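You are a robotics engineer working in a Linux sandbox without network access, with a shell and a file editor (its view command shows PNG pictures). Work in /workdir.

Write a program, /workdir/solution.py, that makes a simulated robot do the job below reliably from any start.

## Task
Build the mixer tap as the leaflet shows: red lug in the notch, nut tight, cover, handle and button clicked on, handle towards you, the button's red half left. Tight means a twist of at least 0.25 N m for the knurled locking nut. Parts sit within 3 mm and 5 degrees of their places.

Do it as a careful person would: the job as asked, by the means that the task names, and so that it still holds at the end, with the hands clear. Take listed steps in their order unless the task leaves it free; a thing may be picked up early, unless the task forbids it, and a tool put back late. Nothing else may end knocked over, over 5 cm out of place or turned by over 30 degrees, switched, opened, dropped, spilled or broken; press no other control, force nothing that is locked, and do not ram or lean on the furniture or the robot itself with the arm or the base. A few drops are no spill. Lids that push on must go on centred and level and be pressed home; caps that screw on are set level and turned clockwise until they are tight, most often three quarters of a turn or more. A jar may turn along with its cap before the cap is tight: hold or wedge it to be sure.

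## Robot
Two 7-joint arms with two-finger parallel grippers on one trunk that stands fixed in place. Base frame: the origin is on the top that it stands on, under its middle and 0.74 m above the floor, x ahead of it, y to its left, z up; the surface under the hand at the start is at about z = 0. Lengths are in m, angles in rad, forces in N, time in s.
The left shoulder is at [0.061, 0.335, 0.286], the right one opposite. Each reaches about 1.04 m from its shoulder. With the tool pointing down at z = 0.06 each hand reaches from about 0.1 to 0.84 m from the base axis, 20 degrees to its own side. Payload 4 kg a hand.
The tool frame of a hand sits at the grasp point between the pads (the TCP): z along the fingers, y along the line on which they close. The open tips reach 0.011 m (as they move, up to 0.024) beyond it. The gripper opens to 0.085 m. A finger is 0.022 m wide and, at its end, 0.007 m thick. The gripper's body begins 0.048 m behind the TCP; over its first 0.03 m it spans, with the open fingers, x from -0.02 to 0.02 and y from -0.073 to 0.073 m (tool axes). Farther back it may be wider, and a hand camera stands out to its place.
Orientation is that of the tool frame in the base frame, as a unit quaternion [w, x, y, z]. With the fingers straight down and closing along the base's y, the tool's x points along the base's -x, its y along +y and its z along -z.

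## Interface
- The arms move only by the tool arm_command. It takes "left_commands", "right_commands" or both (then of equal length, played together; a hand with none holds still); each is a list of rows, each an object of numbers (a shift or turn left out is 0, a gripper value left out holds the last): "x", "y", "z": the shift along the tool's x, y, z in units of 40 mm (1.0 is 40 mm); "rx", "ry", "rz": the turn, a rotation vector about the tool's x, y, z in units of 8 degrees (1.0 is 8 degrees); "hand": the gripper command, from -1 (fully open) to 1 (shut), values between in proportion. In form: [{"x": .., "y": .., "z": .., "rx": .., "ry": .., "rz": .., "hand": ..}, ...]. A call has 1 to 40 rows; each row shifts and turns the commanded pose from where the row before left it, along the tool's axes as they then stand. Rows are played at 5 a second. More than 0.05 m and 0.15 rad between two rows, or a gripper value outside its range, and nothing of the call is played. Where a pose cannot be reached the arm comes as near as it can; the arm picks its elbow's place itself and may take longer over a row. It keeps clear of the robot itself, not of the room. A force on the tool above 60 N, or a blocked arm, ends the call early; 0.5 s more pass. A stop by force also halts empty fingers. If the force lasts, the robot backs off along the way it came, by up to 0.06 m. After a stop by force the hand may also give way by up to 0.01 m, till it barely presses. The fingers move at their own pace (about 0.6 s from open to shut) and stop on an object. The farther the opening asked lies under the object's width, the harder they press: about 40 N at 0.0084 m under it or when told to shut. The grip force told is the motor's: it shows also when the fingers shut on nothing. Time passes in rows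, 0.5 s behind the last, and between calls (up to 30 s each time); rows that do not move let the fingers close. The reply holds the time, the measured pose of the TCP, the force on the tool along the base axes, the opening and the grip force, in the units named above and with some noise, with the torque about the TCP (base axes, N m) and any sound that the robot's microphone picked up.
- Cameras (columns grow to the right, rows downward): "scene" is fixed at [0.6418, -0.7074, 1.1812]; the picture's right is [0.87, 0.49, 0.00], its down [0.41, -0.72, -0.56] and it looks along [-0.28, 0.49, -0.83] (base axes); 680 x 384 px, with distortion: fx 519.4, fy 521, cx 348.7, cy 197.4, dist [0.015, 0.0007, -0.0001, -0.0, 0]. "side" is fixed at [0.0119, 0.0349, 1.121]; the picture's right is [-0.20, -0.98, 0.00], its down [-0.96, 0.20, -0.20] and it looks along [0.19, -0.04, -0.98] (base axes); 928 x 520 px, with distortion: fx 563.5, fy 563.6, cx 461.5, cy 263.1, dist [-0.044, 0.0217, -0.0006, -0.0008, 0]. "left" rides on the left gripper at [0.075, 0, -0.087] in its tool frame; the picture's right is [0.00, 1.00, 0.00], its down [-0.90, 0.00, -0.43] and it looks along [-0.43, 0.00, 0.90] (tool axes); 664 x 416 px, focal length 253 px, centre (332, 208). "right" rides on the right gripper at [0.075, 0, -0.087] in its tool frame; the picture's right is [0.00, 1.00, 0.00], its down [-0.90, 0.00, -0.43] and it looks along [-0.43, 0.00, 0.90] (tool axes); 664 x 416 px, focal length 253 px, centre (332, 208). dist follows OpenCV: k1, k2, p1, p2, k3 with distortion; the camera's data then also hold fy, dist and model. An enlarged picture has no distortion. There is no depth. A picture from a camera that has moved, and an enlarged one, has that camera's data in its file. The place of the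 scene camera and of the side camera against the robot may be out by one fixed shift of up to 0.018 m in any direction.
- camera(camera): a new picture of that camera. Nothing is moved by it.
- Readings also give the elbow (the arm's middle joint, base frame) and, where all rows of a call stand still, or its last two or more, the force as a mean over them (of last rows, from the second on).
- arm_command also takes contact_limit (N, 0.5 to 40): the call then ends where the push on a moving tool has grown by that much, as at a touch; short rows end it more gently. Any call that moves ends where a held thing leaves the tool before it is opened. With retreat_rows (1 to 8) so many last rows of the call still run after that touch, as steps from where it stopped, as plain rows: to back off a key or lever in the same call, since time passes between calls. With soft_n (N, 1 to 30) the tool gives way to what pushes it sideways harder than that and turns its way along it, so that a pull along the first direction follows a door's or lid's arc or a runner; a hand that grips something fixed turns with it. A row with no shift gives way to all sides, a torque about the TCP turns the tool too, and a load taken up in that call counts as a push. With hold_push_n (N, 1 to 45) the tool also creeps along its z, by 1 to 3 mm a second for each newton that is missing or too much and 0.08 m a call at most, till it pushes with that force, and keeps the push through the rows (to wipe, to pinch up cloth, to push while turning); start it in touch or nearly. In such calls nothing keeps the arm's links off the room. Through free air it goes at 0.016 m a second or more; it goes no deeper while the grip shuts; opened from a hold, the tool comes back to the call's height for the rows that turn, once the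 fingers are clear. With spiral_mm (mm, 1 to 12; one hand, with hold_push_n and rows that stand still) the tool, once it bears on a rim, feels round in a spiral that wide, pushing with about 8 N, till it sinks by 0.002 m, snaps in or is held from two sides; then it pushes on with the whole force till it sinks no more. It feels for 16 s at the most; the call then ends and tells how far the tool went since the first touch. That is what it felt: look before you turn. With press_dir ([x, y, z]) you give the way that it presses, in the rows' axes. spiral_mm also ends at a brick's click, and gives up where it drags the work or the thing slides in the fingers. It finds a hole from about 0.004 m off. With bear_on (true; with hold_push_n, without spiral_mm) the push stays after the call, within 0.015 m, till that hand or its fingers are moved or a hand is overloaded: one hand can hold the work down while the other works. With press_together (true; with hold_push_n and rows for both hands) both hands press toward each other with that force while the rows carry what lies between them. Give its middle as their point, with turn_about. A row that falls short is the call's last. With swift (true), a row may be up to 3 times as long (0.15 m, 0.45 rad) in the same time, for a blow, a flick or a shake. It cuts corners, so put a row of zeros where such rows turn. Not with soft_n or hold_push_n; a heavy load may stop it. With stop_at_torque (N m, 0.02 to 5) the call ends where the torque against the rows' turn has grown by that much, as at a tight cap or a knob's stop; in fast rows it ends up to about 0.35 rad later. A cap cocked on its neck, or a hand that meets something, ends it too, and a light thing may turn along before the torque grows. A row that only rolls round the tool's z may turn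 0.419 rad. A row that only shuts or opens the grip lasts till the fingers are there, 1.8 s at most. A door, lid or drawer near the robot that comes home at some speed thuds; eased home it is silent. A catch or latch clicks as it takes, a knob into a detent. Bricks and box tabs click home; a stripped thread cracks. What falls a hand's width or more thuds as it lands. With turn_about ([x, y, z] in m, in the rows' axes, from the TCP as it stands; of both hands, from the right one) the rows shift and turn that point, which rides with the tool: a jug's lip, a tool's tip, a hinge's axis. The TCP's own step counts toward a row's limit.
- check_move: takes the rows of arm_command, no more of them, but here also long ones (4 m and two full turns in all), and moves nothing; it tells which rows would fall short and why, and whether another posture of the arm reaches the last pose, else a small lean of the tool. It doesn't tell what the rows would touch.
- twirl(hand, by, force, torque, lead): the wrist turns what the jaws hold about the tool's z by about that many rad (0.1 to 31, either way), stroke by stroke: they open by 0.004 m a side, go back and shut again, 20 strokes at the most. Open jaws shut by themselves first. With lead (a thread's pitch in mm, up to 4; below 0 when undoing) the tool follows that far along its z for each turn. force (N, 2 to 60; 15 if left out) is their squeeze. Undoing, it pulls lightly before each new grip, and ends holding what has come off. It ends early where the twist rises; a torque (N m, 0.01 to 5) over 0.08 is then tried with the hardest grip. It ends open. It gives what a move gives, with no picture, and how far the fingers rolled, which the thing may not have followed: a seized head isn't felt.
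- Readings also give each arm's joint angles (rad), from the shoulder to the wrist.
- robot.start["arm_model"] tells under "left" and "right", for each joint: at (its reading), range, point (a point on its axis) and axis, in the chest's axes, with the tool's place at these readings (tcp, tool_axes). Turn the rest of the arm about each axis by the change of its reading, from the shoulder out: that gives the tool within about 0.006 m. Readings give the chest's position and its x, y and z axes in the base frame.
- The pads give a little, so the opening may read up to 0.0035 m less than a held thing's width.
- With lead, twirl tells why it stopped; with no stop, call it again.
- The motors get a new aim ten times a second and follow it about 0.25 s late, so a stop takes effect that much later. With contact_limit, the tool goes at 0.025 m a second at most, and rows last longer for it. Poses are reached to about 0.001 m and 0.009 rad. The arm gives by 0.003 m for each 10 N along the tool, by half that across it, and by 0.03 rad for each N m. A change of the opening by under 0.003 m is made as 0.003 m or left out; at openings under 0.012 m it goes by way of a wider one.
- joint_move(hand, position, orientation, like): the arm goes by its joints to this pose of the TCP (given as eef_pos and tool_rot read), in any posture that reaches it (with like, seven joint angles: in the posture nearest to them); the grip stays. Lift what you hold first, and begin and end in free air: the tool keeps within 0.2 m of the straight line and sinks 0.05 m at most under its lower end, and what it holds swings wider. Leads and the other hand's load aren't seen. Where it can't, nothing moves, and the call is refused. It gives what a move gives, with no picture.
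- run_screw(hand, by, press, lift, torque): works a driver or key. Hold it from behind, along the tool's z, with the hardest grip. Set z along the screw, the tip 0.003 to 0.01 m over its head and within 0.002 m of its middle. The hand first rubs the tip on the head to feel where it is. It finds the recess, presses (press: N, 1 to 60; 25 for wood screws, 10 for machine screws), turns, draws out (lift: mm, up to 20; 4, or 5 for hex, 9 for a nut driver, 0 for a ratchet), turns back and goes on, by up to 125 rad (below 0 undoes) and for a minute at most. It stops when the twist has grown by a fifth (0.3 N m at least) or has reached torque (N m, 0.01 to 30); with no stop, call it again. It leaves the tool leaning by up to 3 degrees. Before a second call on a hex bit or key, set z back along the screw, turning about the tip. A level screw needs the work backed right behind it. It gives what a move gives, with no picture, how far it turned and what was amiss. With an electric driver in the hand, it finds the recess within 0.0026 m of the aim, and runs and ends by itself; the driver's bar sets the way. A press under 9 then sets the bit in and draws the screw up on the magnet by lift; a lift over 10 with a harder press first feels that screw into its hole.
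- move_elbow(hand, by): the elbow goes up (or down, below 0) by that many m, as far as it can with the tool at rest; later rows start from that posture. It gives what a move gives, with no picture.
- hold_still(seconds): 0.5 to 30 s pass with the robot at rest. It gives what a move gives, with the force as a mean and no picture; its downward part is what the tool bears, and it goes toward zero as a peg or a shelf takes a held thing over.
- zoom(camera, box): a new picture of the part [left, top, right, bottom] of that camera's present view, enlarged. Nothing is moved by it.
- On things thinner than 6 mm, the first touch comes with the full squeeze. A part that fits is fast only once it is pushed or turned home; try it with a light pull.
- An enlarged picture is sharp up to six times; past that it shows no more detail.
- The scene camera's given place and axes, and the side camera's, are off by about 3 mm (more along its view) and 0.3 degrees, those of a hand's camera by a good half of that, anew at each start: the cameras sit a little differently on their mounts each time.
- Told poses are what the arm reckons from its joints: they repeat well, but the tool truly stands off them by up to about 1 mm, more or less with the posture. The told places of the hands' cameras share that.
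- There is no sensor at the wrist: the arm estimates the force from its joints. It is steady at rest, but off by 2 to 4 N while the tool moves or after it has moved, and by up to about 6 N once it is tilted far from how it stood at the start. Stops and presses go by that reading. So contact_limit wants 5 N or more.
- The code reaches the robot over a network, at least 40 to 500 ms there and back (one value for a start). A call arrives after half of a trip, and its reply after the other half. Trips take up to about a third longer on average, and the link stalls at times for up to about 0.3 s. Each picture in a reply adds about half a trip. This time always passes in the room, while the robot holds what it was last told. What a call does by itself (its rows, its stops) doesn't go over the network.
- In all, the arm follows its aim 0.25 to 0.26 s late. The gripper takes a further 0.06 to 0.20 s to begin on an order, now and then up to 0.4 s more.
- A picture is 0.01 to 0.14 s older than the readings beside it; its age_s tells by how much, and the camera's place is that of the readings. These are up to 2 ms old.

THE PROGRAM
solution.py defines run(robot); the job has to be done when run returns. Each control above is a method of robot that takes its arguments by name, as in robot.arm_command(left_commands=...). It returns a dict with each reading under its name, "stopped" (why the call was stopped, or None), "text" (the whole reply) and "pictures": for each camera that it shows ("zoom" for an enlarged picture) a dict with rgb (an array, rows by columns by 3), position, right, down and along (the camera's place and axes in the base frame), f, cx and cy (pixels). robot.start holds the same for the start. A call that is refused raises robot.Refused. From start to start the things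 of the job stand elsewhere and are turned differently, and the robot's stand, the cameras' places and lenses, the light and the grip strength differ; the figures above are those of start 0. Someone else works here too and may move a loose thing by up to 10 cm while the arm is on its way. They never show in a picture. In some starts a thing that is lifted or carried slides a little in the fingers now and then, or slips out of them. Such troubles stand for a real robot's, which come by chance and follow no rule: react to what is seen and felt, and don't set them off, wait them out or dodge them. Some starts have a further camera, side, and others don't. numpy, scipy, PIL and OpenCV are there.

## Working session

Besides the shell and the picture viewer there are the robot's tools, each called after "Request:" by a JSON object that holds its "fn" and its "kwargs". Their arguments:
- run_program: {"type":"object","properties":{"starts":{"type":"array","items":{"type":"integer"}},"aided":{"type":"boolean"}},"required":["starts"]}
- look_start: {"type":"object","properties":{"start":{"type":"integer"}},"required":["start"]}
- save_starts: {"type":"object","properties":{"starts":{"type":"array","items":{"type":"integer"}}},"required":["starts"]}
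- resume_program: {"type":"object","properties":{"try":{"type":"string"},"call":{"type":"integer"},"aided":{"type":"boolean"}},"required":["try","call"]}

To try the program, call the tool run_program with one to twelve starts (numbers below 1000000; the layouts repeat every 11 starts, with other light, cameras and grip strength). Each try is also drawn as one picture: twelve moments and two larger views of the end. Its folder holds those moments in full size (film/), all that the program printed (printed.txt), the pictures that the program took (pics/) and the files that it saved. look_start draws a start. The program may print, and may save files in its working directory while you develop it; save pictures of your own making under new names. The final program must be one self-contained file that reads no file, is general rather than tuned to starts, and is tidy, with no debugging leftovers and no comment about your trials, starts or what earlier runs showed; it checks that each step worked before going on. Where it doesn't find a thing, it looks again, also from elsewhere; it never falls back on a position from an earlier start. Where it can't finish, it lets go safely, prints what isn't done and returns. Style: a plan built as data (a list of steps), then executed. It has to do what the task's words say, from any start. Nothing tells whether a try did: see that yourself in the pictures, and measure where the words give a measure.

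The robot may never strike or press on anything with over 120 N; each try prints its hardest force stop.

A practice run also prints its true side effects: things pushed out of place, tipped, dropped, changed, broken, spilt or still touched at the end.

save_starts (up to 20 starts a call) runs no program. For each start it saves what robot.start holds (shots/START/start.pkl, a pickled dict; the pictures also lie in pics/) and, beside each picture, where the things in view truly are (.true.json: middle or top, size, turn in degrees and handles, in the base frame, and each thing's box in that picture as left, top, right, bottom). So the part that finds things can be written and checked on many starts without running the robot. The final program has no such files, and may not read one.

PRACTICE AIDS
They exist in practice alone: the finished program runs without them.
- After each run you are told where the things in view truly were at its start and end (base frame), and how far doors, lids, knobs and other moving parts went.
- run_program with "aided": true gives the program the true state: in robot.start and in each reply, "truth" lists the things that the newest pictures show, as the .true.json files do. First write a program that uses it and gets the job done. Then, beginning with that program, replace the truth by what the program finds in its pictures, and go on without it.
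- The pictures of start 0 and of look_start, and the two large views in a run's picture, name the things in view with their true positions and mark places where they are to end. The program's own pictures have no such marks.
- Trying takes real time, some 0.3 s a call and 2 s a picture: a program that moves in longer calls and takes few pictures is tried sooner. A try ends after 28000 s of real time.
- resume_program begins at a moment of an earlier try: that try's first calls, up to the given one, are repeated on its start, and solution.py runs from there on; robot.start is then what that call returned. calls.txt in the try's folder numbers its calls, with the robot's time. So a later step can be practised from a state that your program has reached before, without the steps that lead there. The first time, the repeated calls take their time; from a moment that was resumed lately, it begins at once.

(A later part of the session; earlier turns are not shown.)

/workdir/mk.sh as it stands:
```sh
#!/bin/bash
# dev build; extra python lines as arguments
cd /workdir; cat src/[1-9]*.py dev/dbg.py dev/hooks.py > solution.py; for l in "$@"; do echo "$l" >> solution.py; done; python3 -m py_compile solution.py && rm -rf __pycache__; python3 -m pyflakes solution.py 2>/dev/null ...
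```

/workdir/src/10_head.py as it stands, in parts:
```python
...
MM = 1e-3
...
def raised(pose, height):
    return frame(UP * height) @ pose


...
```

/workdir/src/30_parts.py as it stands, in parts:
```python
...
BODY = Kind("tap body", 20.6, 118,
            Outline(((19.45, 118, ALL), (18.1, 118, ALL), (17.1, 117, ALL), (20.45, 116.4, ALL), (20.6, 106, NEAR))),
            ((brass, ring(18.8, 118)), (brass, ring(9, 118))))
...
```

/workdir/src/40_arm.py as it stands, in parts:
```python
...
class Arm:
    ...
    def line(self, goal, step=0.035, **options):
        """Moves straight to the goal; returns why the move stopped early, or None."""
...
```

```bash
cd /workdir && cat src/85_job.py src/90_plan.py && cat dev/hook1.py dev/hooks.py dev/k1.py
```

```text
# ---------------------------------------------------------------- building the tap

TIGHT, THREAD_PITCH, THREAD_START = 0.45, 1.5, 114
CLICK_FORCE = 38


class Job(Handler):
    """The steps of the plan; each may be called again after a setback."""

    def offer(self, part):
        """Brings the part to just above where it meets the tap; returns its place there at height zero."""
        if self.load is None:
            self.fetch(part)
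        load, seat = self.load, part.seat
        load.offers += 1
        turns = [seat.turn * DEG] if seat.kind.marks else YAWS
        route = self.carry(self.ways_on(load.arm, part, load.held, turns))
        self.feel_hold()
        place = load.arm.tap @ turned(turns[route.choice])
        load.arm.move(raised(route.poses[1], 5 * MM), step=0.025)
        for _ in range(3):
            shift = self.look_at_load()
            load.arm.settle(load.tool(raised(place, (seat.meets + 5) * MM)))
            if shift < 2 * MM:
                break
        return place

    def lower(self, place, height, force, step=2 * MM):
        """Lowers the load to the height (mm) or till it meets this force; returns the height that it came to."""
        load = self.load
        load.arm.line(load.tool(raised(place, height * MM)), step=step, contact_limit=force)
        return (load.pose[2, 3] - place[2, 3]) / MM

    def enter(self, place, height, slack):
        """Lowers the load to within slack of the height (mm); where it bears on a rim, feels for the way in."""
        load = self.load
        if self.lower(place, height - 2, 7) > height + slack:
            load.arm.feel_round(7)
            reached = load.pose[2, 3] - place[2, 3]
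            if reached / MM > height + slack:
                raise Setback(f"the {load.part.name} doesn't go on")
            load.held = np.linalg.solve(load.arm.pose, raised(place, reached))

    def confirm(self, part, height=2.5, turn=3.5):
        """Checks that the part is within this height (mm) and turn (degrees) of its seat; looks twice if need be."""
        for from_elsewhere in False, True:
            excess, twisted = self.inspect(part, from_elsewhere)
            if excess < height and abs(twisted) < turn:
                return
        raise Misplaced(f"the {part.name} sits {excess:.0f} mm high and {twisted:.0f} degrees round")

    def press(self, part, force):
        """Presses the part down with the finger tips, from where it was last seen."""
        seat = part.seat
        face = seat.kind.height * MM
        highest = part.pose[2, 3] + face + seat.kind.radius * MM * tilt(part.pose)
        arm = self.stand_over(highest + 5 * MM, seat.press * MM)
        deepest = seat.home * MM + face + tip_reach(seat.press * MM) - 19 * MM
        arm.line(raised(arm.aim, max(deepest, LOWEST_TCP) - arm.aim[2, 3]), step=MM, contact_limit=force)

    def turn_home(self, part):
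        """Looks at a mounted part and turns it to its heading; returns by how much it stands above its seat."""
        excess, twisted = self.inspect(part)
        if abs(twisted) > 2:
            grips = part.seat.kind.steering or (part.seat.kind.grip,)
            ways = np.array([(grip.ahead, 0, grip.tips + 1, turn) for grip in grips for turn in grip.turns])
            grip, facing = grips[0], heading(part.pose)
            arm = self.stand_over(part.pose[2, 3], grip.opening, 0.01 * ways[:, 0], facing + ways[:, 3] * DEG,
                                  carried(turned(facing), ways[:, :3] * MM))
            arm.set_opening(grip.width * MM - 2 * MM)
            arm.line(arm.tap @ turned(-twisted * DEG) @ np.linalg.solve(arm.tap, arm.aim), step=8 * MM)
            arm.set_opening(grip.opening)
            self.confirm(part, height=np.inf)
        return excess

    def unhook(self, part):
        """Rubs the high side of a ring outwards and down past the body's rim, with the shut fingers."""
        crest = max(carried(part.pose, circle(part.kind.radius, part.kind.height) * MM), key=itemgetter(2))
        aside = (crest - self.worker.tap[:3, 3]) * [1, 1, 0]
        yaws = np.arctan2(aside[1], aside[0]) + np.array([90, -90]) * DEG
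        arm = self.stand_over(crest[2] + 2 * MM, 0, yaws=yaws, aside=aside)
        beside_rim = unit(aside) * (BODY.radius + 8.5) * MM + UP * BODY.height * MM
        arm.line(frame(beside_rim - aside - UP * (crest[2] + 2 * MM)) @ arm.aim, step=MM, contact_limit=8)
        arm.line(raised(arm.aim, -8 * MM), step=MM, contact_limit=8)

    def tamp(self, part):
        """Presses down a ring that hangs on the tube. Below the fingers' reach, the next ring takes it along."""
        allowed = max(3, LOWEST_TCP / MM - 14 - part.seat.home - part.kind.height)
        excess = self.turn_home(part)
        for _ in range(3):
            if part.pose[2, 3] + BODY.radius * MM * np.tan(tilt(part.pose)) > (BODY.height - 1.5) * MM:
                self.unhook(part)
                excess = self.turn_home(part)
        if excess > allowed:
            self.press(part, 15)
            self.confirm(part, allowed)

    def drop_on(self, part):
        """For the ring that is held by its wall, where a finger can't pass the rim. Let go, it slides down."""
        if not part.mounted:
            self.lower(self.offer(part), part.seat.meets, 6, MM)
            self.let_go(mounted=True)
        self.tamp(part)

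    def slide_on(self, part):
        """Leads a ring down the body as far as the hand can go with it."""
        if not part.mounted:
            place, load, seat = self.offer(part), self.load, part.seat
            deepest = max(seat.home + (1.5 - load.tips if load.tips < -1 else -2),
                          (LOWEST_TCP - load.tool(place)[2, 3]) / MM)
            self.enter(place, np.clip(deepest + 2, seat.meets - 7, seat.meets - 3.5), 2)
            if deepest < seat.meets - 12:
                self.lower(place, deepest, 12, 4 * MM)
            self.let_go(mounted=True)
        self.tamp(part)

    def clear_below(self, spout):
        """Puts aside the parts that would be out of reach under the mounted spout."""
        limb = carried_balls(spout.seat.on(self.tap), spout.kind.limb_balls)
        if self.load:
            self.set_down(limb)
        self.find_parts()
        for part in self.loose():
            if part is not spout and np.linalg.norm(limb[:, :2] - part.pose[:2, 3], axis=1).min() < 0.065:
                self.fetch(part)
                self.set_down(limb)

    def key_in(self, part):
        """For the cartridge: where its lug lands on the rim, it is tried a little to either side."""
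        if not part.mounted:
            place, seat = self.offer(part), part.seat
            self.enter(place, seat.meets - 10, 3)
            for turn in (0, 4, -4, 8, -8):
                way_in = place @ turned(turn * DEG)
                self.load.arm.move(self.load.tool(raised(way_in, (seat.home + 12) * MM)), step=4 * MM)
                if self.lower(way_in, seat.home - 3, 8) < seat.home + 3.5:
                    break
            else:
                raise Setback("the lug doesn't find the notch")
            self.let_go(mounted=True)
        self.confirm(part, turn=20)

    def screw_on(self, part):
        """Sets the nut level on the thread and turns it till it takes the torque."""
        if not part.mounted:
            self.enter(self.offer(part), THREAD_START - 2, 5)
            self.let_go(mounted=True)
        excess, _ = self.inspect(part)
        arm = self.stand_over((part.seat.home + excess + NUT.grip.tips) * MM, NUT.grip.opening)
        stopped = arm.twirl(45, THREAD_PITCH, TIGHT)
        self.confirm(part, height=1.8)
        if "torque asked" not in (stopped or ""):
            raise Setback(f"the nut isn't tight: {stopped or 'it keeps turning'}")

    def click_on(self, part):
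        """Sets the part on, turns it to its heading and presses it till it is heard and seen to be home."""
        seat, clicks = part.seat, sum(arm.clicks for arm in self.arms)
        if not part.mounted:
            self.enter(self.offer(part), seat.home, 4.5)
            self.let_go(mounted=True)
        self.turn_home(part)
        self.press(part, CLICK_FORCE)
        part.clicked |= sum(arm.clicks for arm in self.arms) > clicks
        self.confirm(part)
        if not part.clicked:
            raise Setback(f"the {part.name} didn't click")

    def straighten(self, spout):
        """The spout swivels: the nut may take it along, and a touch may turn it."""
        spout.covered = True
        self.turn_home(spout)

    def withdraw(self):
        if self.load:
            self.set_down()
        for arm in self.arms:
            self.rise(arm)


# ---------------------------------------------------------------- the plan

@dataclass(frozen=True)
class Step:
    goal: str
    action: object
    seat: Seat = None


SPOUT_SEAT = Seat(SPOUT, 118, 51.5)
PLAN = [
    Step("tap body found", Job.survey),
    Step("tap body measured", Job.measure_body),
    Step("all parts found", Job.find_parts),
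    Step("gasket on the body", Job.drop_on, Seat(GASKET, 118, 30)),
    Step("plinth ring on the gasket", Job.slide_on, Seat(PLINTH, 118, 34)),
    Step("lower slide ring on", Job.slide_on, Seat(SLIDE, 118, 47)),
    Step("room made for the spout", Job.clear_below, SPOUT_SEAT),
    Step("spout on", Job.slide_on, SPOUT_SEAT),
    Step("upper slide ring on", Job.slide_on, Seat(SLIDE, 118, 101.5)),
    Step("cartridge in, its red lug in the notch", Job.key_in, Seat(CARTRIDGE, 118, 80)),
    Step("nut tight", Job.screw_on, Seat(NUT, 140, 108)),
    Step("spout towards the robot", Job.straighten, SPOUT_SEAT),
    Step("dome cover clicked on", Job.click_on, Seat(DOME, 135, 108, press=34)),
    Step("handle clicked on, towards the robot", Job.click_on, Seat(HANDLE, 152, 135.5, press=0)),
    Step("button clicked on, red half left", Job.click_on, Seat(BUTTON, 165, 157.3, -90, press=0)),
    Step("spout still towards the robot", Job.straighten, SPOUT_SEAT),
    Step("hands clear", Job.withdraw),
]
ATTEMPTS = 10


def achieve(job, step):
    """Tries the step till its checks pass; tells whether they did."""
    setback, part = None, job.parts.get(step.seat)
    for _ in range(ATTEMPTS):
        try:
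            if setback:
                job.recover(setback, part)
            step.action(job, *[part] * bool(part))
            return True
        except (Setback, job.robot.Refused) as trouble:
            setback = trouble
            print(f"{step.goal}: {trouble}")
            if isinstance(trouble, Missing):
                break
    return False


def run(robot):
    """Works through the plan; where a step fails for good, puts down what is held and tells what is left."""
    job = Job(robot, [step.seat for step in PLAN if step.seat])
    for index, step in enumerate(PLAN):
        if not achieve(job, step):
            left = PLAN[index:-1] if achieve(job, PLAN[-1]) else PLAN[index:]
            print("Not done: " + "; ".join(step.goal for step in left))
            return
    print("The tap is built.")
STOP=4
def TWEAK(job):
    g=list(job.parts.values())[0];g.mounted=True;g.kind=GASKET;g.pose=g.seat.on(job.tap)
    job.worker=min(job.arms,key=lambda a:np.linalg.norm((a.pose-job.tap)[:2,3]))

# ---- development hooks
import functools, os
_N=[0];_JOB=[None];_TRUTH={};_CALLS=[0]
import builtins
def _log(*a):
    with open('log.txt','a') as f: builtins.print(*a,file=f)
def print(*a): _log('!!',*a);builtins.print(*a,flush=True)
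def _wrapfit(name):
    f=globals()[name]
    @functools.wraps(f)
    def g(view,kind,guess,*a,**k):
        r=f(view,kind,guess,*a,**k)
        if view.size[0]>1000: return r
        P,q=(r.pose,r.score) if isinstance(r,Sighting) else r
        _N[0]+=1;nm=f"f{_N[0]:03d}_{name}_{kind.name.split()[0]}"
        im=show(view,[(kind.outline,P)]);cv2.imwrite(nm+'.jpg',im,[1,90])
        job=_JOB[0];arm=min(job.arms,key=lambda a:np.linalg.norm((a.pose@CAMERA)[:3,3]-view.eye))
        pickle.dump(dict(rgb=np.clip(view.rgb,0,255).astype(np.uint8),pose=view.pose,f=view.f,centre=view.centre,kind=KINDS.index(kind),guess=guess,args=a,fit=P,q=q,tool=arm.pose,opening=arm.opening),open(nm+'.pkl','wb'))
        _log(f"    {nm} q {q:.2f} {ps(P)} | d {np.round((P[:3,3]-guess[:3,3])*1000,1)} {apart(P,guess)[1]/DEG:.1f}deg")
        return r
    globals()[name]=g
for _n in ('lying','sighted','gripped','seated','swivelled'): _wrapfit(_n)
class _Rb:
    def __init__(s,r): s._r=r
    def __getattr__(s,k):
        f=getattr(s._r,k)
        if not callable(f) or k=='Refused': return f
        def g(**a):
            _CALLS[0]+=1
            try: r=f(**a)
            except s._r.Refused as e:
                _log('    REFUSED',k,e);raise
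            if k=='check_move' and 'short' in r['text'] and len(list(a.values())[0])>1: _log('    CHECK',r['text'][:200])
            if k in('arm_command','joint_move','twirl','hold_still'):
                n=a.get('hand') or ('left' if 'left_commands' in a else 'right')
                ex=" ".join(l for l in r["text"].split("\n") if not l.startswith(("left_","right_","time_s","chest","left joints","right joints"))).strip().replace("the force on the tool changed by as much as was asked; the commanded pose now lies on the row's line, as far along as the tool got","TOUCH")
                o={x:y for x,y in a.items() if x not in('left_commands','right_commands','hand','position','orientation','like')}
                rows=a.get(n+'_commands',[]);hand=[round(x['hand'],2) for x in rows if 'hand' in x]
                if VERBOSE or r['stopped'] or 'sound' in ex or o:
                    _log(f"   #{_CALLS[0]} t{r['time_s']:.0f} {n[0]} {k[:5]}{len(rows)} {o or ''}{hand or ''} p{np.round(np.array(r[n+'_eef_pos'])*1000,1)} F{np.round(r[n+'_force'],1)} w{r[n+'_gripper_width']*1000:.1f} {ex[:300]}")
            return r
        return g
VERBOSE=True
def _wrapm(cls,name,post=None):
    f=getattr(cls,name)
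    @functools.wraps(f)
    def g(self,*a,**k):
        r=f(self,*a,**k)
        post(self,r,*a)
        return r
    setattr(cls,name,g)
def _desc(T):
    z=T[:3,2];return f"yaw {heading(T)/DEG:.0f} lean {tilt(-T)/DEG:.0f}"
_wrapm(Mover,'take',lambda s,r,*a:_log(f"  take {r.arm.name} cost {r.cost:.2f} {_desc(r.poses[-1])} swivel {r.joints[0][2]:.2f}"))
_wrapm(Scout,'calibrate',lambda s,r,arm:_log('  calib',arm.name,np.round(arm.mount*1000,1),ps(arm.tap)))
_wrapm(Job,'lower',lambda s,r,*a:_log(f'  lower to {a[1]:.1f} -> {r:.1f}'))
_wrapm(Scout,'survey',lambda s,r,*a:_log('  search:',ps(s.tap),'\n'+'\n'.join(f"      {p.kind.name} {p.kind.rise} {ps(p.pose) if p.pose is not None else None}" for p in s.loose())))
def _still(arm,part):
    view = arm.zoom(carried(part.pose, part.kind.top)[0], (part.kind.radius + 22) * MM)
    ol=SOLIDS[part.name].outline if part.askew else part.kind.outline
    P,q=refine([view], ol, part.pose, (MM, MM, MM, 0.01, 0.01, 0.01))
    _N[0]+=1;nm=f"f{_N[0]:03d}_still_{part.name.split()[0]}";cv2.imwrite(nm+'.jpg',show(view,[(ol,P)]),[1,85])
    _log(f"    {nm} q {q:.2f} d {np.round((P[:3,3]-part.pose[:3,3])*1000,1)}");return q>0.25
Scout.still_there=staticmethod(_still)
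_achieve=achieve
_wrapm(Scout,'inspect',lambda s,r,p,*a:_log(f'  inspect {p.name} {r[0]:.1f} mm {r[1]:.1f} deg'))
_wrapm(Handler,'carry',lambda s,r,*a:_log(f'  carried, tcp z {s.load.arm.aim[2,3]:.3f} {_desc(r.poses[-1])}'))
_tumbled=tumbled
def tumbled(views,kind,spot,levels,tube,pillars):
    t0=time.time();P,q=_tumbled(views,kind,spot,levels,tube,pillars);_N[0]+=1;nm=f"f{_N[0]:03d}_tumbled_{kind.name.split()[0]}"
    cv2.imwrite(nm+'.jpg',np.hstack([show(v,[] if P is None else [(SOLIDS[kind.name].outline,P,tube)])[:,100:-100] for v in views]),[1,85])
    pickle.dump(dict(views=[(np.clip(v.rgb,0,255).astype(np.uint8),v.pose,v.f,v.centre) for v in views],args=(KINDS.index(kind),spot,levels,tube,pillars),fit=P,q=q),open(nm+'.pkl','wb'))
    _log(f"    {nm} q {q:.2f} spot {np.round(spot*1000)} "+('' if P is None else f"xyz {np.round(P[:3,3]*1000)} tilt {tilt(P)/DEG:.0f}")+f" {time.time()-t0:.0f}s");return P,q
_wrapm(Seeker,'odd_spots',lambda s,r,v,p:(_log('  odd spots',np.round(np.reshape(r,(-1,3))[:,:2]*1000).tolist()),cv2.imwrite(f'mosaic{_CALLS[0]}.jpg',show(v,[]))))
_wrapm(Seeker,'examine',lambda s,r,p,spot,eyes:_log(f'  examine {r.score:.2f}','askew' if r.askew else ''))
_wrapm(Seeker,'supported',lambda s,r,*a:_log('  supported',r))
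_set_down=Handler.set_down
def _sd(self,*a):
    l=self.load;_log(f"  set down at tilt {tilt(SOLIDS[l.part.name].landings(np.linalg.inv(l.held)[None],hand_balls(l.grip.opening))[0])/DEG:.0f} from {tilt(l.pose)/DEG:.0f}");_set_down(self,*a)
Handler.set_down=_sd
def _state(job):
    return dict(woodwork=job.woodwork,brackets=job.brackets,tap=job.tap,parts=[(KINDS.index(p.kind),p.pose,p.last_place,p.mounted,p.clicked) for p in job.parts.values()],
        arms=[(a.mount,a.tap,a.gain) for a in job.arms],worker=job.arms.index(job.worker),room=(job.room.free,job.room.known),start={k:job.robot.start[k] for k in('arm_model','pictures')})
def achieve(job,step):
    _JOB[0]=job;i=PLAN.index(step)
    if RESUME and i<RESUME[1]: return True
    if RESUME and i==RESUME[1]:
        st=_ST[0];job.tap=st['tap'];job.worker=job.arms[st['worker']]
        for p,(k,*r) in zip(job.parts.values(),st['parts']): p.kind=KINDS[k];p.pose,p.last_place,p.mounted,p.clicked=r
        for a,x in zip(job.arms,st['arms']): a.mount,a.tap,a.gain=x
        job.room.free,job.room.known=st['room'];job.note_fixtures();job.woodwork=st.get('woodwork',job.woodwork)
    if RESUME and i==RESUME[1]: TWEAK(job)
    import gzip;pickle.dump(_state(job),gzip.open(f'state{i}.pkl','wb',1))
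    _log(f"=== {i} {step.goal} (call {_CALLS[0]}, t {job.arms[0].readings['time_s']:.0f}, real {time.time()-_T0:.0f})")
    if STOP is not None and i>=STOP: return True
    return _achieve(job,step)
_run=run;_ST=[None];_T0=time.time()
RESUME=None;STOP=None;TWEAK=lambda job:None
def run(robot):
    if RESUME:
        import gzip;_ST[0]=pickle.load(gzip.open(f'/workdir/{RESUME[0]}/state{RESUME[1]}.pkl','rb'));robot.start.update(_ST[0]['start'])
    _run(_Rb(robot))
START=int(os.getcwd().rsplit('start',1)[-1]) if 'start' in os.getcwd() else 0
LAYOUT={0:'033_start33',1:'031_start23',2:'031_start24',3:'033_start36',4:'033_start37',5:'033_start38',6:'033_start39',7:'027_start7',8:'027_start8',9:'027_start9',10:'031_start21'}
def quick_survey(job):
    import gzip;st=pickle.load(gzip.open(f'/workdir/runs/{LAYOUT[START%11]}/state1.pkl','rb'));job.tap=st['tap']
    for p,(k,*r) in zip(job.parts.values(),st['parts']): p.kind=KINDS[k];p.pose,p.last_place,p.mounted,p.clicked=r
    job.room.free,job.room.known=st['room'];job.note_fixtures()
def quick(): PLAN[0]=Step('quick',quick_survey)
import glob,re,numpy as np,sys
def P(l): return np.array([float(x) for x in re.search(r' p\[([^]]*)\]',l).group(1).split()])
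rows=[]
for f in sorted(glob.glob('runs/%s_*/log.txt'%(sys.argv[1] if len(sys.argv)>1 else '0[5-9]*'))):
    L=open(f).read().split('\n')
    for i,l in enumerate(L):
        if l.startswith('  lower to 115.0'):
            try:
                g=[x for x in L[:i] if '_gripped_' in x][-1]
                if 'gasket' not in g: continue
                s=next(x for x in L[i:i+8] if '_seated_gasket' in x)
            except (StopIteration,IndexError): continue
            pre,a,b,c=P(L[i-2]) if ' p[' in L[i-2] else np.zeros(3),P(L[i-1]),P(L[i+1]),P(L[i+2])
            z=re.search(r'z \[([^]]*)\] \| d \[([^]]*)\]',s);zz=[float(x) for x in z.group(1).split()];d=[float(x) for x in z.group(2).split()]
            rows.append((d[2],f[5:-8],l.split()[-1],'TOUCH' in L[i-1],np.round((a-pre)[:2],1),np.round(b-a,1),np.round(c-b,1),zz))
rows.sort(key=lambda r:r[0])
print(len(rows))
for r in rows:
    if r[0]>5: print(*r)
ok=[r for r in rows if r[0]<=5];print('ok',len(ok),'shift',np.round(np.percentile([np.hypot(*r[5][:2]) for r in ok],[25,50,75,90,100]),1))
```

```bash
cd /workdir && cat src/80_hands.py
```

```text
# ---------------------------------------------------------------- taking parts and putting them down

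SQUEEZE = 12 * MM
LOOK_BACK, HOVER = 70 * MM, 12 * MM
CLEAR_OF_PARTS = 0.085
LOWEST_TCP = 0.09       # below this the palm would meet the top of the tap body


@dataclass
class Load:
    """A part in a hand; held is its pose in the tool frame."""
    arm: Arm
    part: Part
    grip: Grip
    held: np.ndarray
    unfit: bool = False     # it can't be mounted as it is held
    offers: int = 0

    @property
    def pose(self):
        return self.arm.pose @ self.held

    @property
    def tips(self):
        """The height of the fingers' lowest corner in the part's frame, in mm."""
        corners = [(x * MM, 0, tip_reach(self.grip.width * MM)) for x in (-11, 11)]
        return carried(np.linalg.inv(self.held), corners)[:, 2].min() / MM

    def tool(self, poses):
        return poses @ np.linalg.inv(self.held)


class Handler(Seeker):
    """Picks parts up, carries them and lets go of them."""

    def __init__(self, robot, seats):
        super().__init__(robot, seats)
        self.load = None

    def ways_on(self, arm, part, held, turns, start=None):
        """Routes that bring a held part onto the tap at one of the turns: from high above it to its lowest."""
        seat = part.seat
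        tools = np.array([arm.tap @ turned(turn) for turn in turns]) @ np.linalg.inv(held)
        lowest = at_least(raised(tools, seat.home * MM), LOWEST_TCP)
        hover = raised(tools, seat.meets * MM + HOVER)
        poses = np.stack([at_least(raised(hover, 0.04), CARRY_HEIGHT), hover, lowest], axis=1)
        return routes(arm, poses, hand_balls(part.kind.grip.opening), self.pillars(but=part, stack=False), self.room,
                      cargo=carried_balls(held, part.kind.limb_balls), start=start)

    def ways_to(self, tools, hand, pillars, bias):
        """Routes of either arm by a place to look from to the tool poses, and up again; failed grips cost more."""
        look = tools @ frame((0, 0, -LOOK_BACK))
        for failure in self.failures:
            near = np.linalg.norm(tools[:, :3, 3] - failure[:3, 3], axis=1) < 0.02
            bias = bias + 3 * near * (np.abs(tools[:, :3, 1] @ failure[:3, 1]) > 0.9)
        for arm in self.arms:
            poses = np.stack([arm.overhead(look, CARRY_HEIGHT), look, tools, arm.overhead(tools, CARRY_HEIGHT)], axis=1)
            yield from routes(arm, poses, hand, pillars, self.room, bias)[:24]

    def grasps(self, part):
        """Routes to the part, rated by how well the arm can then also bring it to its seat."""
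        grip = part.kind.grip
        grips, leans = grip.poses()
        turns = [part.seat.turn * DEG] if part.kind.marks else YAWS[::4]
        hand, pillars = hand_balls(grip.opening), self.pillars(but=part)
        for route in self.ways_to(part.pose @ grips, hand, pillars, 3 * np.abs(leans)):
            held = np.linalg.inv(grips[route.choice])
            for onward in self.ways_on(route.arm, part, held, turns, route.joints[-1])[:1]:
                yield replace(route, cost=route.cost + onward.cost, choice=grip)

    def rescues(self, part):
        """Routes to a part that lies askew, rated by how near to upright the hand can then set it down."""
        solid, pillars = SOLIDS[part.name], np.vstack([self.pillars(but=part), part.pillars()[1:]])
        for waist in solid.waists:
            (grips, off_centre), hand = waist.poses(), hand_balls(waist.opening)
            spheres = carried_balls(part.pose @ grips, np.vstack([hand, hand_balls(waist.width * MM)]))
            clear = (spheres[..., 2] - TABLE_MARGIN * spheres[..., 3]).min(-1) > (-1.2 if waist.felt else 2) * MM
            clear &= (part.pose @ grips)[:, 2, 2] < -0.2
            if clear.any():
                tools, landings = part.pose @ grips[clear], solid.landings(grips[clear], hand)
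                leans = tilt(-tools) ** 2 + tilt(-landings @ grips[clear]) ** 2
                bias = 12 * tilt(landings) + leans + 0.1 * off_centre[clear]
                yield from (replace(route, choice=waist) for route in self.ways_to(tools, hand, pillars, bias))

    def approach(self, part):
        """Goes to above the part; where no usual grip gets at it, it counts as askew."""
        if part.pose is None:
            self.find_again(part)
        if not part.askew:
            with suppress(Setback):
                return self.take(self.grasps(part))
        with suppress(Setback):
            part.askew = True
            return self.take(self.rescues(part))
        part.lose(part.pose[:3, 3])
        raise Setback(f"no hand gets at the {part.name}")

    def fetch(self, part):
        """Takes the part so that it can be mounted; one that lies askew is first set upright."""
        for _ in range(6):
            route = self.approach(part)
            load = Load(route.arm, part, route.choice, np.linalg.solve(route.poses[2], part.pose), unfit=part.askew)
            load.arm.set_opening(load.grip.opening)
            load.arm.move(route.poses[1])
            if part.askew:
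                load.arm.settle(route.poses[2] @ frame((0, 0, -0.045)))
                self.grasp(load)
                self.set_down()
            elif self.look_closely(load.arm, part):
                back = min(0.045, (part.kind.height - load.grip.tips + 4) * MM)
                load.arm.settle(load.tool(part.pose) @ frame((0, 0, -back)))
                if self.still_there(load.arm, part):
                    return self.grasp(load)
            elif part.pose is None:
                self.failures.append(route.poses[2])
        raise Setback(f"the {part.name} isn't where it was seen")

    def grasp(self, load):
        """Goes the last bit by feel, shuts the fingers on the part and lifts it."""
        arm, part, grip = load.arm, load.part, load.grip
        goal = load.tool(part.pose)
        self.failures.append(goal)
        if grip.felt and part.askew:
            arm.line(raised(goal, 3 * MM), step=4 * MM, contact_limit=6)
        arm.line(raised(goal, -4 * MM * grip.felt), step=(2 if grip.felt else 4) * MM, contact_limit=6)
        short = (arm.pose[2, 3] - goal[2, 3]) / MM
        if short > 2.5 + part.askew:
            arm.line(arm.aim @ frame((0, 0, -0.04)))
            part.lose(part.pose[:3, 3])
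            raise Setback(f"the fingers met something on their way to the {part.name}")
        if short < -2:
            arm.line(raised(goal, -0.5 * MM))
        arm.set_opening(grip.width * MM - SQUEEZE)
        load.held = np.linalg.solve(arm.pose, part.pose)
        self.load, part.pose = load, None
        arm.loaded, arm.cargo = True, carried_balls(load.held, part.kind.limb_balls)
        self.feel_hold()
        arm.line(raised(arm.aim, 0.035), step=8 * MM)
        self.feel_hold()
        self.failures.pop()

    def low_way(self, goal, lift, extra_turn):
        """Tool poses that take the load straight to above the goal, just clear of loose parts and of the tap."""
        start, shares = self.load.pose, np.linspace(0, 1, 16)
        turn = Rotation.from_matrix(goal[:3, :3] @ start[:3, :3].T).as_rotvec()
        places = np.linspace(start[:3, 3], goal[:3, 3], len(shares))
        from_tap = np.linalg.norm(places[:, :2] - self.tap[:2, 3], axis=1)
        over_tap = max(self.stack_height(), self.load.part.seat.meets * MM) + HOVER + 5 * MM
        places[:, 2] = lift + np.interp(from_tap, (0.07, 0.2), (over_tap, CLEAR_OF_PARTS))
        turns = spin(2, extra_turn * shares) @ Rotation.from_rotvec(np.outer(shares, turn)).as_matrix()
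        return self.load.tool(np.array([frame(*each) for each in zip(places, turns @ start[:3, :3])]))

    def carry(self, choices):
        """Takes the load to above the second pose of one of the routes; if it can, low enough not to fall far."""
        load, arm, kind = self.load, self.load.arm, self.load.part.seat.kind
        ways = list(product(choices[:8], (0, 0.04, 0.09), (0, -2 * np.pi, 2 * np.pi)))
        if ways:
            paths = np.array([self.low_way(route.poses[1] @ load.held, lift, turn) for route, lift, turn in ways])
            rims = np.vstack([circle(kind.radius - 6, height, 10) for height in (6, kind.height - 6)]) * MM
            moving = np.vstack([hand_balls(arm.opening), arm.cargo, carried_balls(load.held, balls(rims, 6 * MM))])
            bias = np.array([route.cost - choices[0].cost + 8 * lift + 0.05 * abs(turn) for route, lift, turn in ways])
            for path in routes(arm, paths, moving, self.pillars(), self.room, bias)[:5]:
                route = ways[path.choice][0]
                if path.cost < 4 and np.abs(path.joints[0] - arm.joints).max() < 2:
                    self.make_way(arm, np.vstack([path.joints[::3], route.joints[1:]]))
                    if "fall short" not in arm.check([*path.poses, *route.poses[1:]]):
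                        arm.follow(path.poses)
                        return route
        return self.take(choices)

    def feel_hold(self):
        """Checks by the opening that the part is between the fingers, and as it was taken."""
        load, width = self.load, self.load.grip.width * MM
        if load.arm.opening < max(width - SQUEEZE, 0) + 1.5 * MM:
            raise Dropped(f"the {load.part.name} isn't in the fingers")
        if not load.unfit and not -4.5 * MM < load.arm.opening - width < 3 * MM:
            load.unfit = True
            raise Setback(f"the {load.part.name} has turned in the fingers")

    def look_at_load(self):
        """Renews the part's pose in the hand; returns by how much it had shifted."""
        self.feel_hold()
        load, kind = self.load, self.load.part.seat.kind
        view = load.arm.zoom(carried(load.pose, kind.top)[0], (kind.radius + (24 if kind.limb else 12)) * MM)
        pose, quality = gripped(view, kind, load.pose, load.arm.pose)
        shift = apart(pose, load.pose)[0]
        if quality < 0.35:
            raise Setback(f"the {kind.name} isn't clear to see in the fingers")
        load.held = np.linalg.solve(load.arm.pose, pose)
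        return shift

    def let_go(self, mounted):
        load, self.load = self.load, None
        load.arm.loaded, load.arm.cargo = False, NO_BALLS
        load.part.pose, load.part.mounted = load.part.seat.on(load.arm.tap) if mounted else load.pose, mounted
        load.arm.set_opening(load.grip.opening)

    def set_down(self, reserved=NO_BALLS):
        """Sets the load on bare table, away from the reserved balls: upright, or as near to that as the hand can."""
        load, kind = self.load, self.load.part.seat.kind
        arm, pillars, hand = load.arm, np.vstack([self.pillars(), pillars_of(reserved)]), hand_balls(load.grip.opening)
        landing = SOLIDS[kind.name].landings(np.linalg.inv(load.held)[None], hand)[0]
        dx, dy, turn = grid(*[np.arange(-0.3, 0.31, 0.03)] * 2, YAWS[::3])
        spots = np.column_stack([load.pose[0, 3] + dx, load.pose[1, 3] + dy, np.zeros(len(dx))])
        space = np.minimum(self.room.gaps(balls(spots, 0)), np.min([beside(spots, each) for each in pillars], axis=0))
        chosen = np.flatnonzero(space > kind.radius * MM + 0.035)
        stands = np.reshape([frame(spots[index], spin(2, turn[index])) for index in chosen], (-1, 4, 4))
        tools = load.tool(stands @ landing)
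        bias = (4 * np.hypot(dx, dy)[chosen] + 25 * np.maximum(0.1 - space[chosen], 0)
                + 0.3 * np.abs(tools[:, :3, 1] - arm.aim[:3, 1]).sum(-1))
        route = self.carry(routes(arm, np.stack([arm.overhead(tools, CARRY_HEIGHT), tools], axis=1),
                                  hand, pillars, self.room, bias, arm.cargo))
        arm.move(raised(route.poses[1], 0.025), step=0.025)
        arm.line(raised(route.poses[1], -3 * MM), step=2 * MM, contact_limit=6)
        self.let_go(mounted=False)
        load.part.kind, load.part.pose = kind, route.poses[1] @ load.held
        if load.unfit:
            load.part.lose(load.part.pose[:3, 3])
        arm.line(arm.aim @ frame((0, 0, -0.05)), step=0.01)

    def recover(self, setback, part):
        """After a setback: notes where a dropped part left the hand, and starts afresh with one that doesn't go on."""
        load = self.load
        if load and isinstance(setback, Dropped):
            over_tap = np.linalg.norm((load.pose - self.tap)[:2, 3]) < 0.015
            self.let_go(mounted=over_tap)
            if not over_tap:
                load.part.lose(load.pose[:3, 3])
        elif load and (load.unfit or load.offers > 1):
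            self.set_down()
        elif isinstance(setback, Misplaced) and not (part.clicked or part.covered):
            part.misfits += 1
            if part.misfits % 2 == 0:
                part.mounted, part.askew = False, True
```

```bash
cd /workdir && cp -r src src_bak_ctx10 && python3 - <<'E'
import sys;sys.path.insert(0,'dev')
p='src/85_job.py';s=open(p).read()
s=s.replace("(BODY.radius + 8.5) * MM","(BODY.radius + 8) * MM").replace("        arm.line(raised(arm.aim, -8 * MM), step=MM, contact_limit=8)\n","")
open(p,'w').write(s)
E
sed -n 76,96p src/85_job.py; ./mk.sh; sed -i 's/lower to 115.0/lower to 118.0/' dev/k1.py
```

```text
    def unhook(self, part):
        """Rubs the high side of a ring outwards and down past the body's rim, with the shut fingers."""
        crest = max(carried(part.pose, circle(part.kind.radius, part.kind.height) * MM), key=itemgetter(2))
        aside = (crest - self.worker.tap[:3, 3]) * [1, 1, 0]
        yaws = np.arctan2(aside[1], aside[0]) + np.array([90, -90]) * DEG
        arm = self.stand_over(crest[2] + 2 * MM, 0, yaws=yaws, aside=aside)
        beside_rim = unit(aside) * (BODY.radius + 8) * MM + UP * BODY.height * MM
        arm.line(frame(beside_rim - aside - UP * (crest[2] + 2 * MM)) @ arm.aim, step=MM, contact_limit=8)

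    def tamp(self, part):
        """Presses down a ring that hangs on the tube. Below the fingers' reach, the next ring takes it along."""
        allowed = max(3, LOWEST_TCP / MM - 14 - part.seat.home - part.kind.height)
        excess = self.turn_home(part)
        for _ in range(3):
            if part.pose[2, 3] + BODY.radius * MM * np.tan(tilt(part.pose)) > (BODY.height - 1.5) * MM:
                self.unhook(part)
                excess = self.turn_home(part)
        if excess > allowed:
            self.press(part, 15)
            self.confirm(part, allowed)
```

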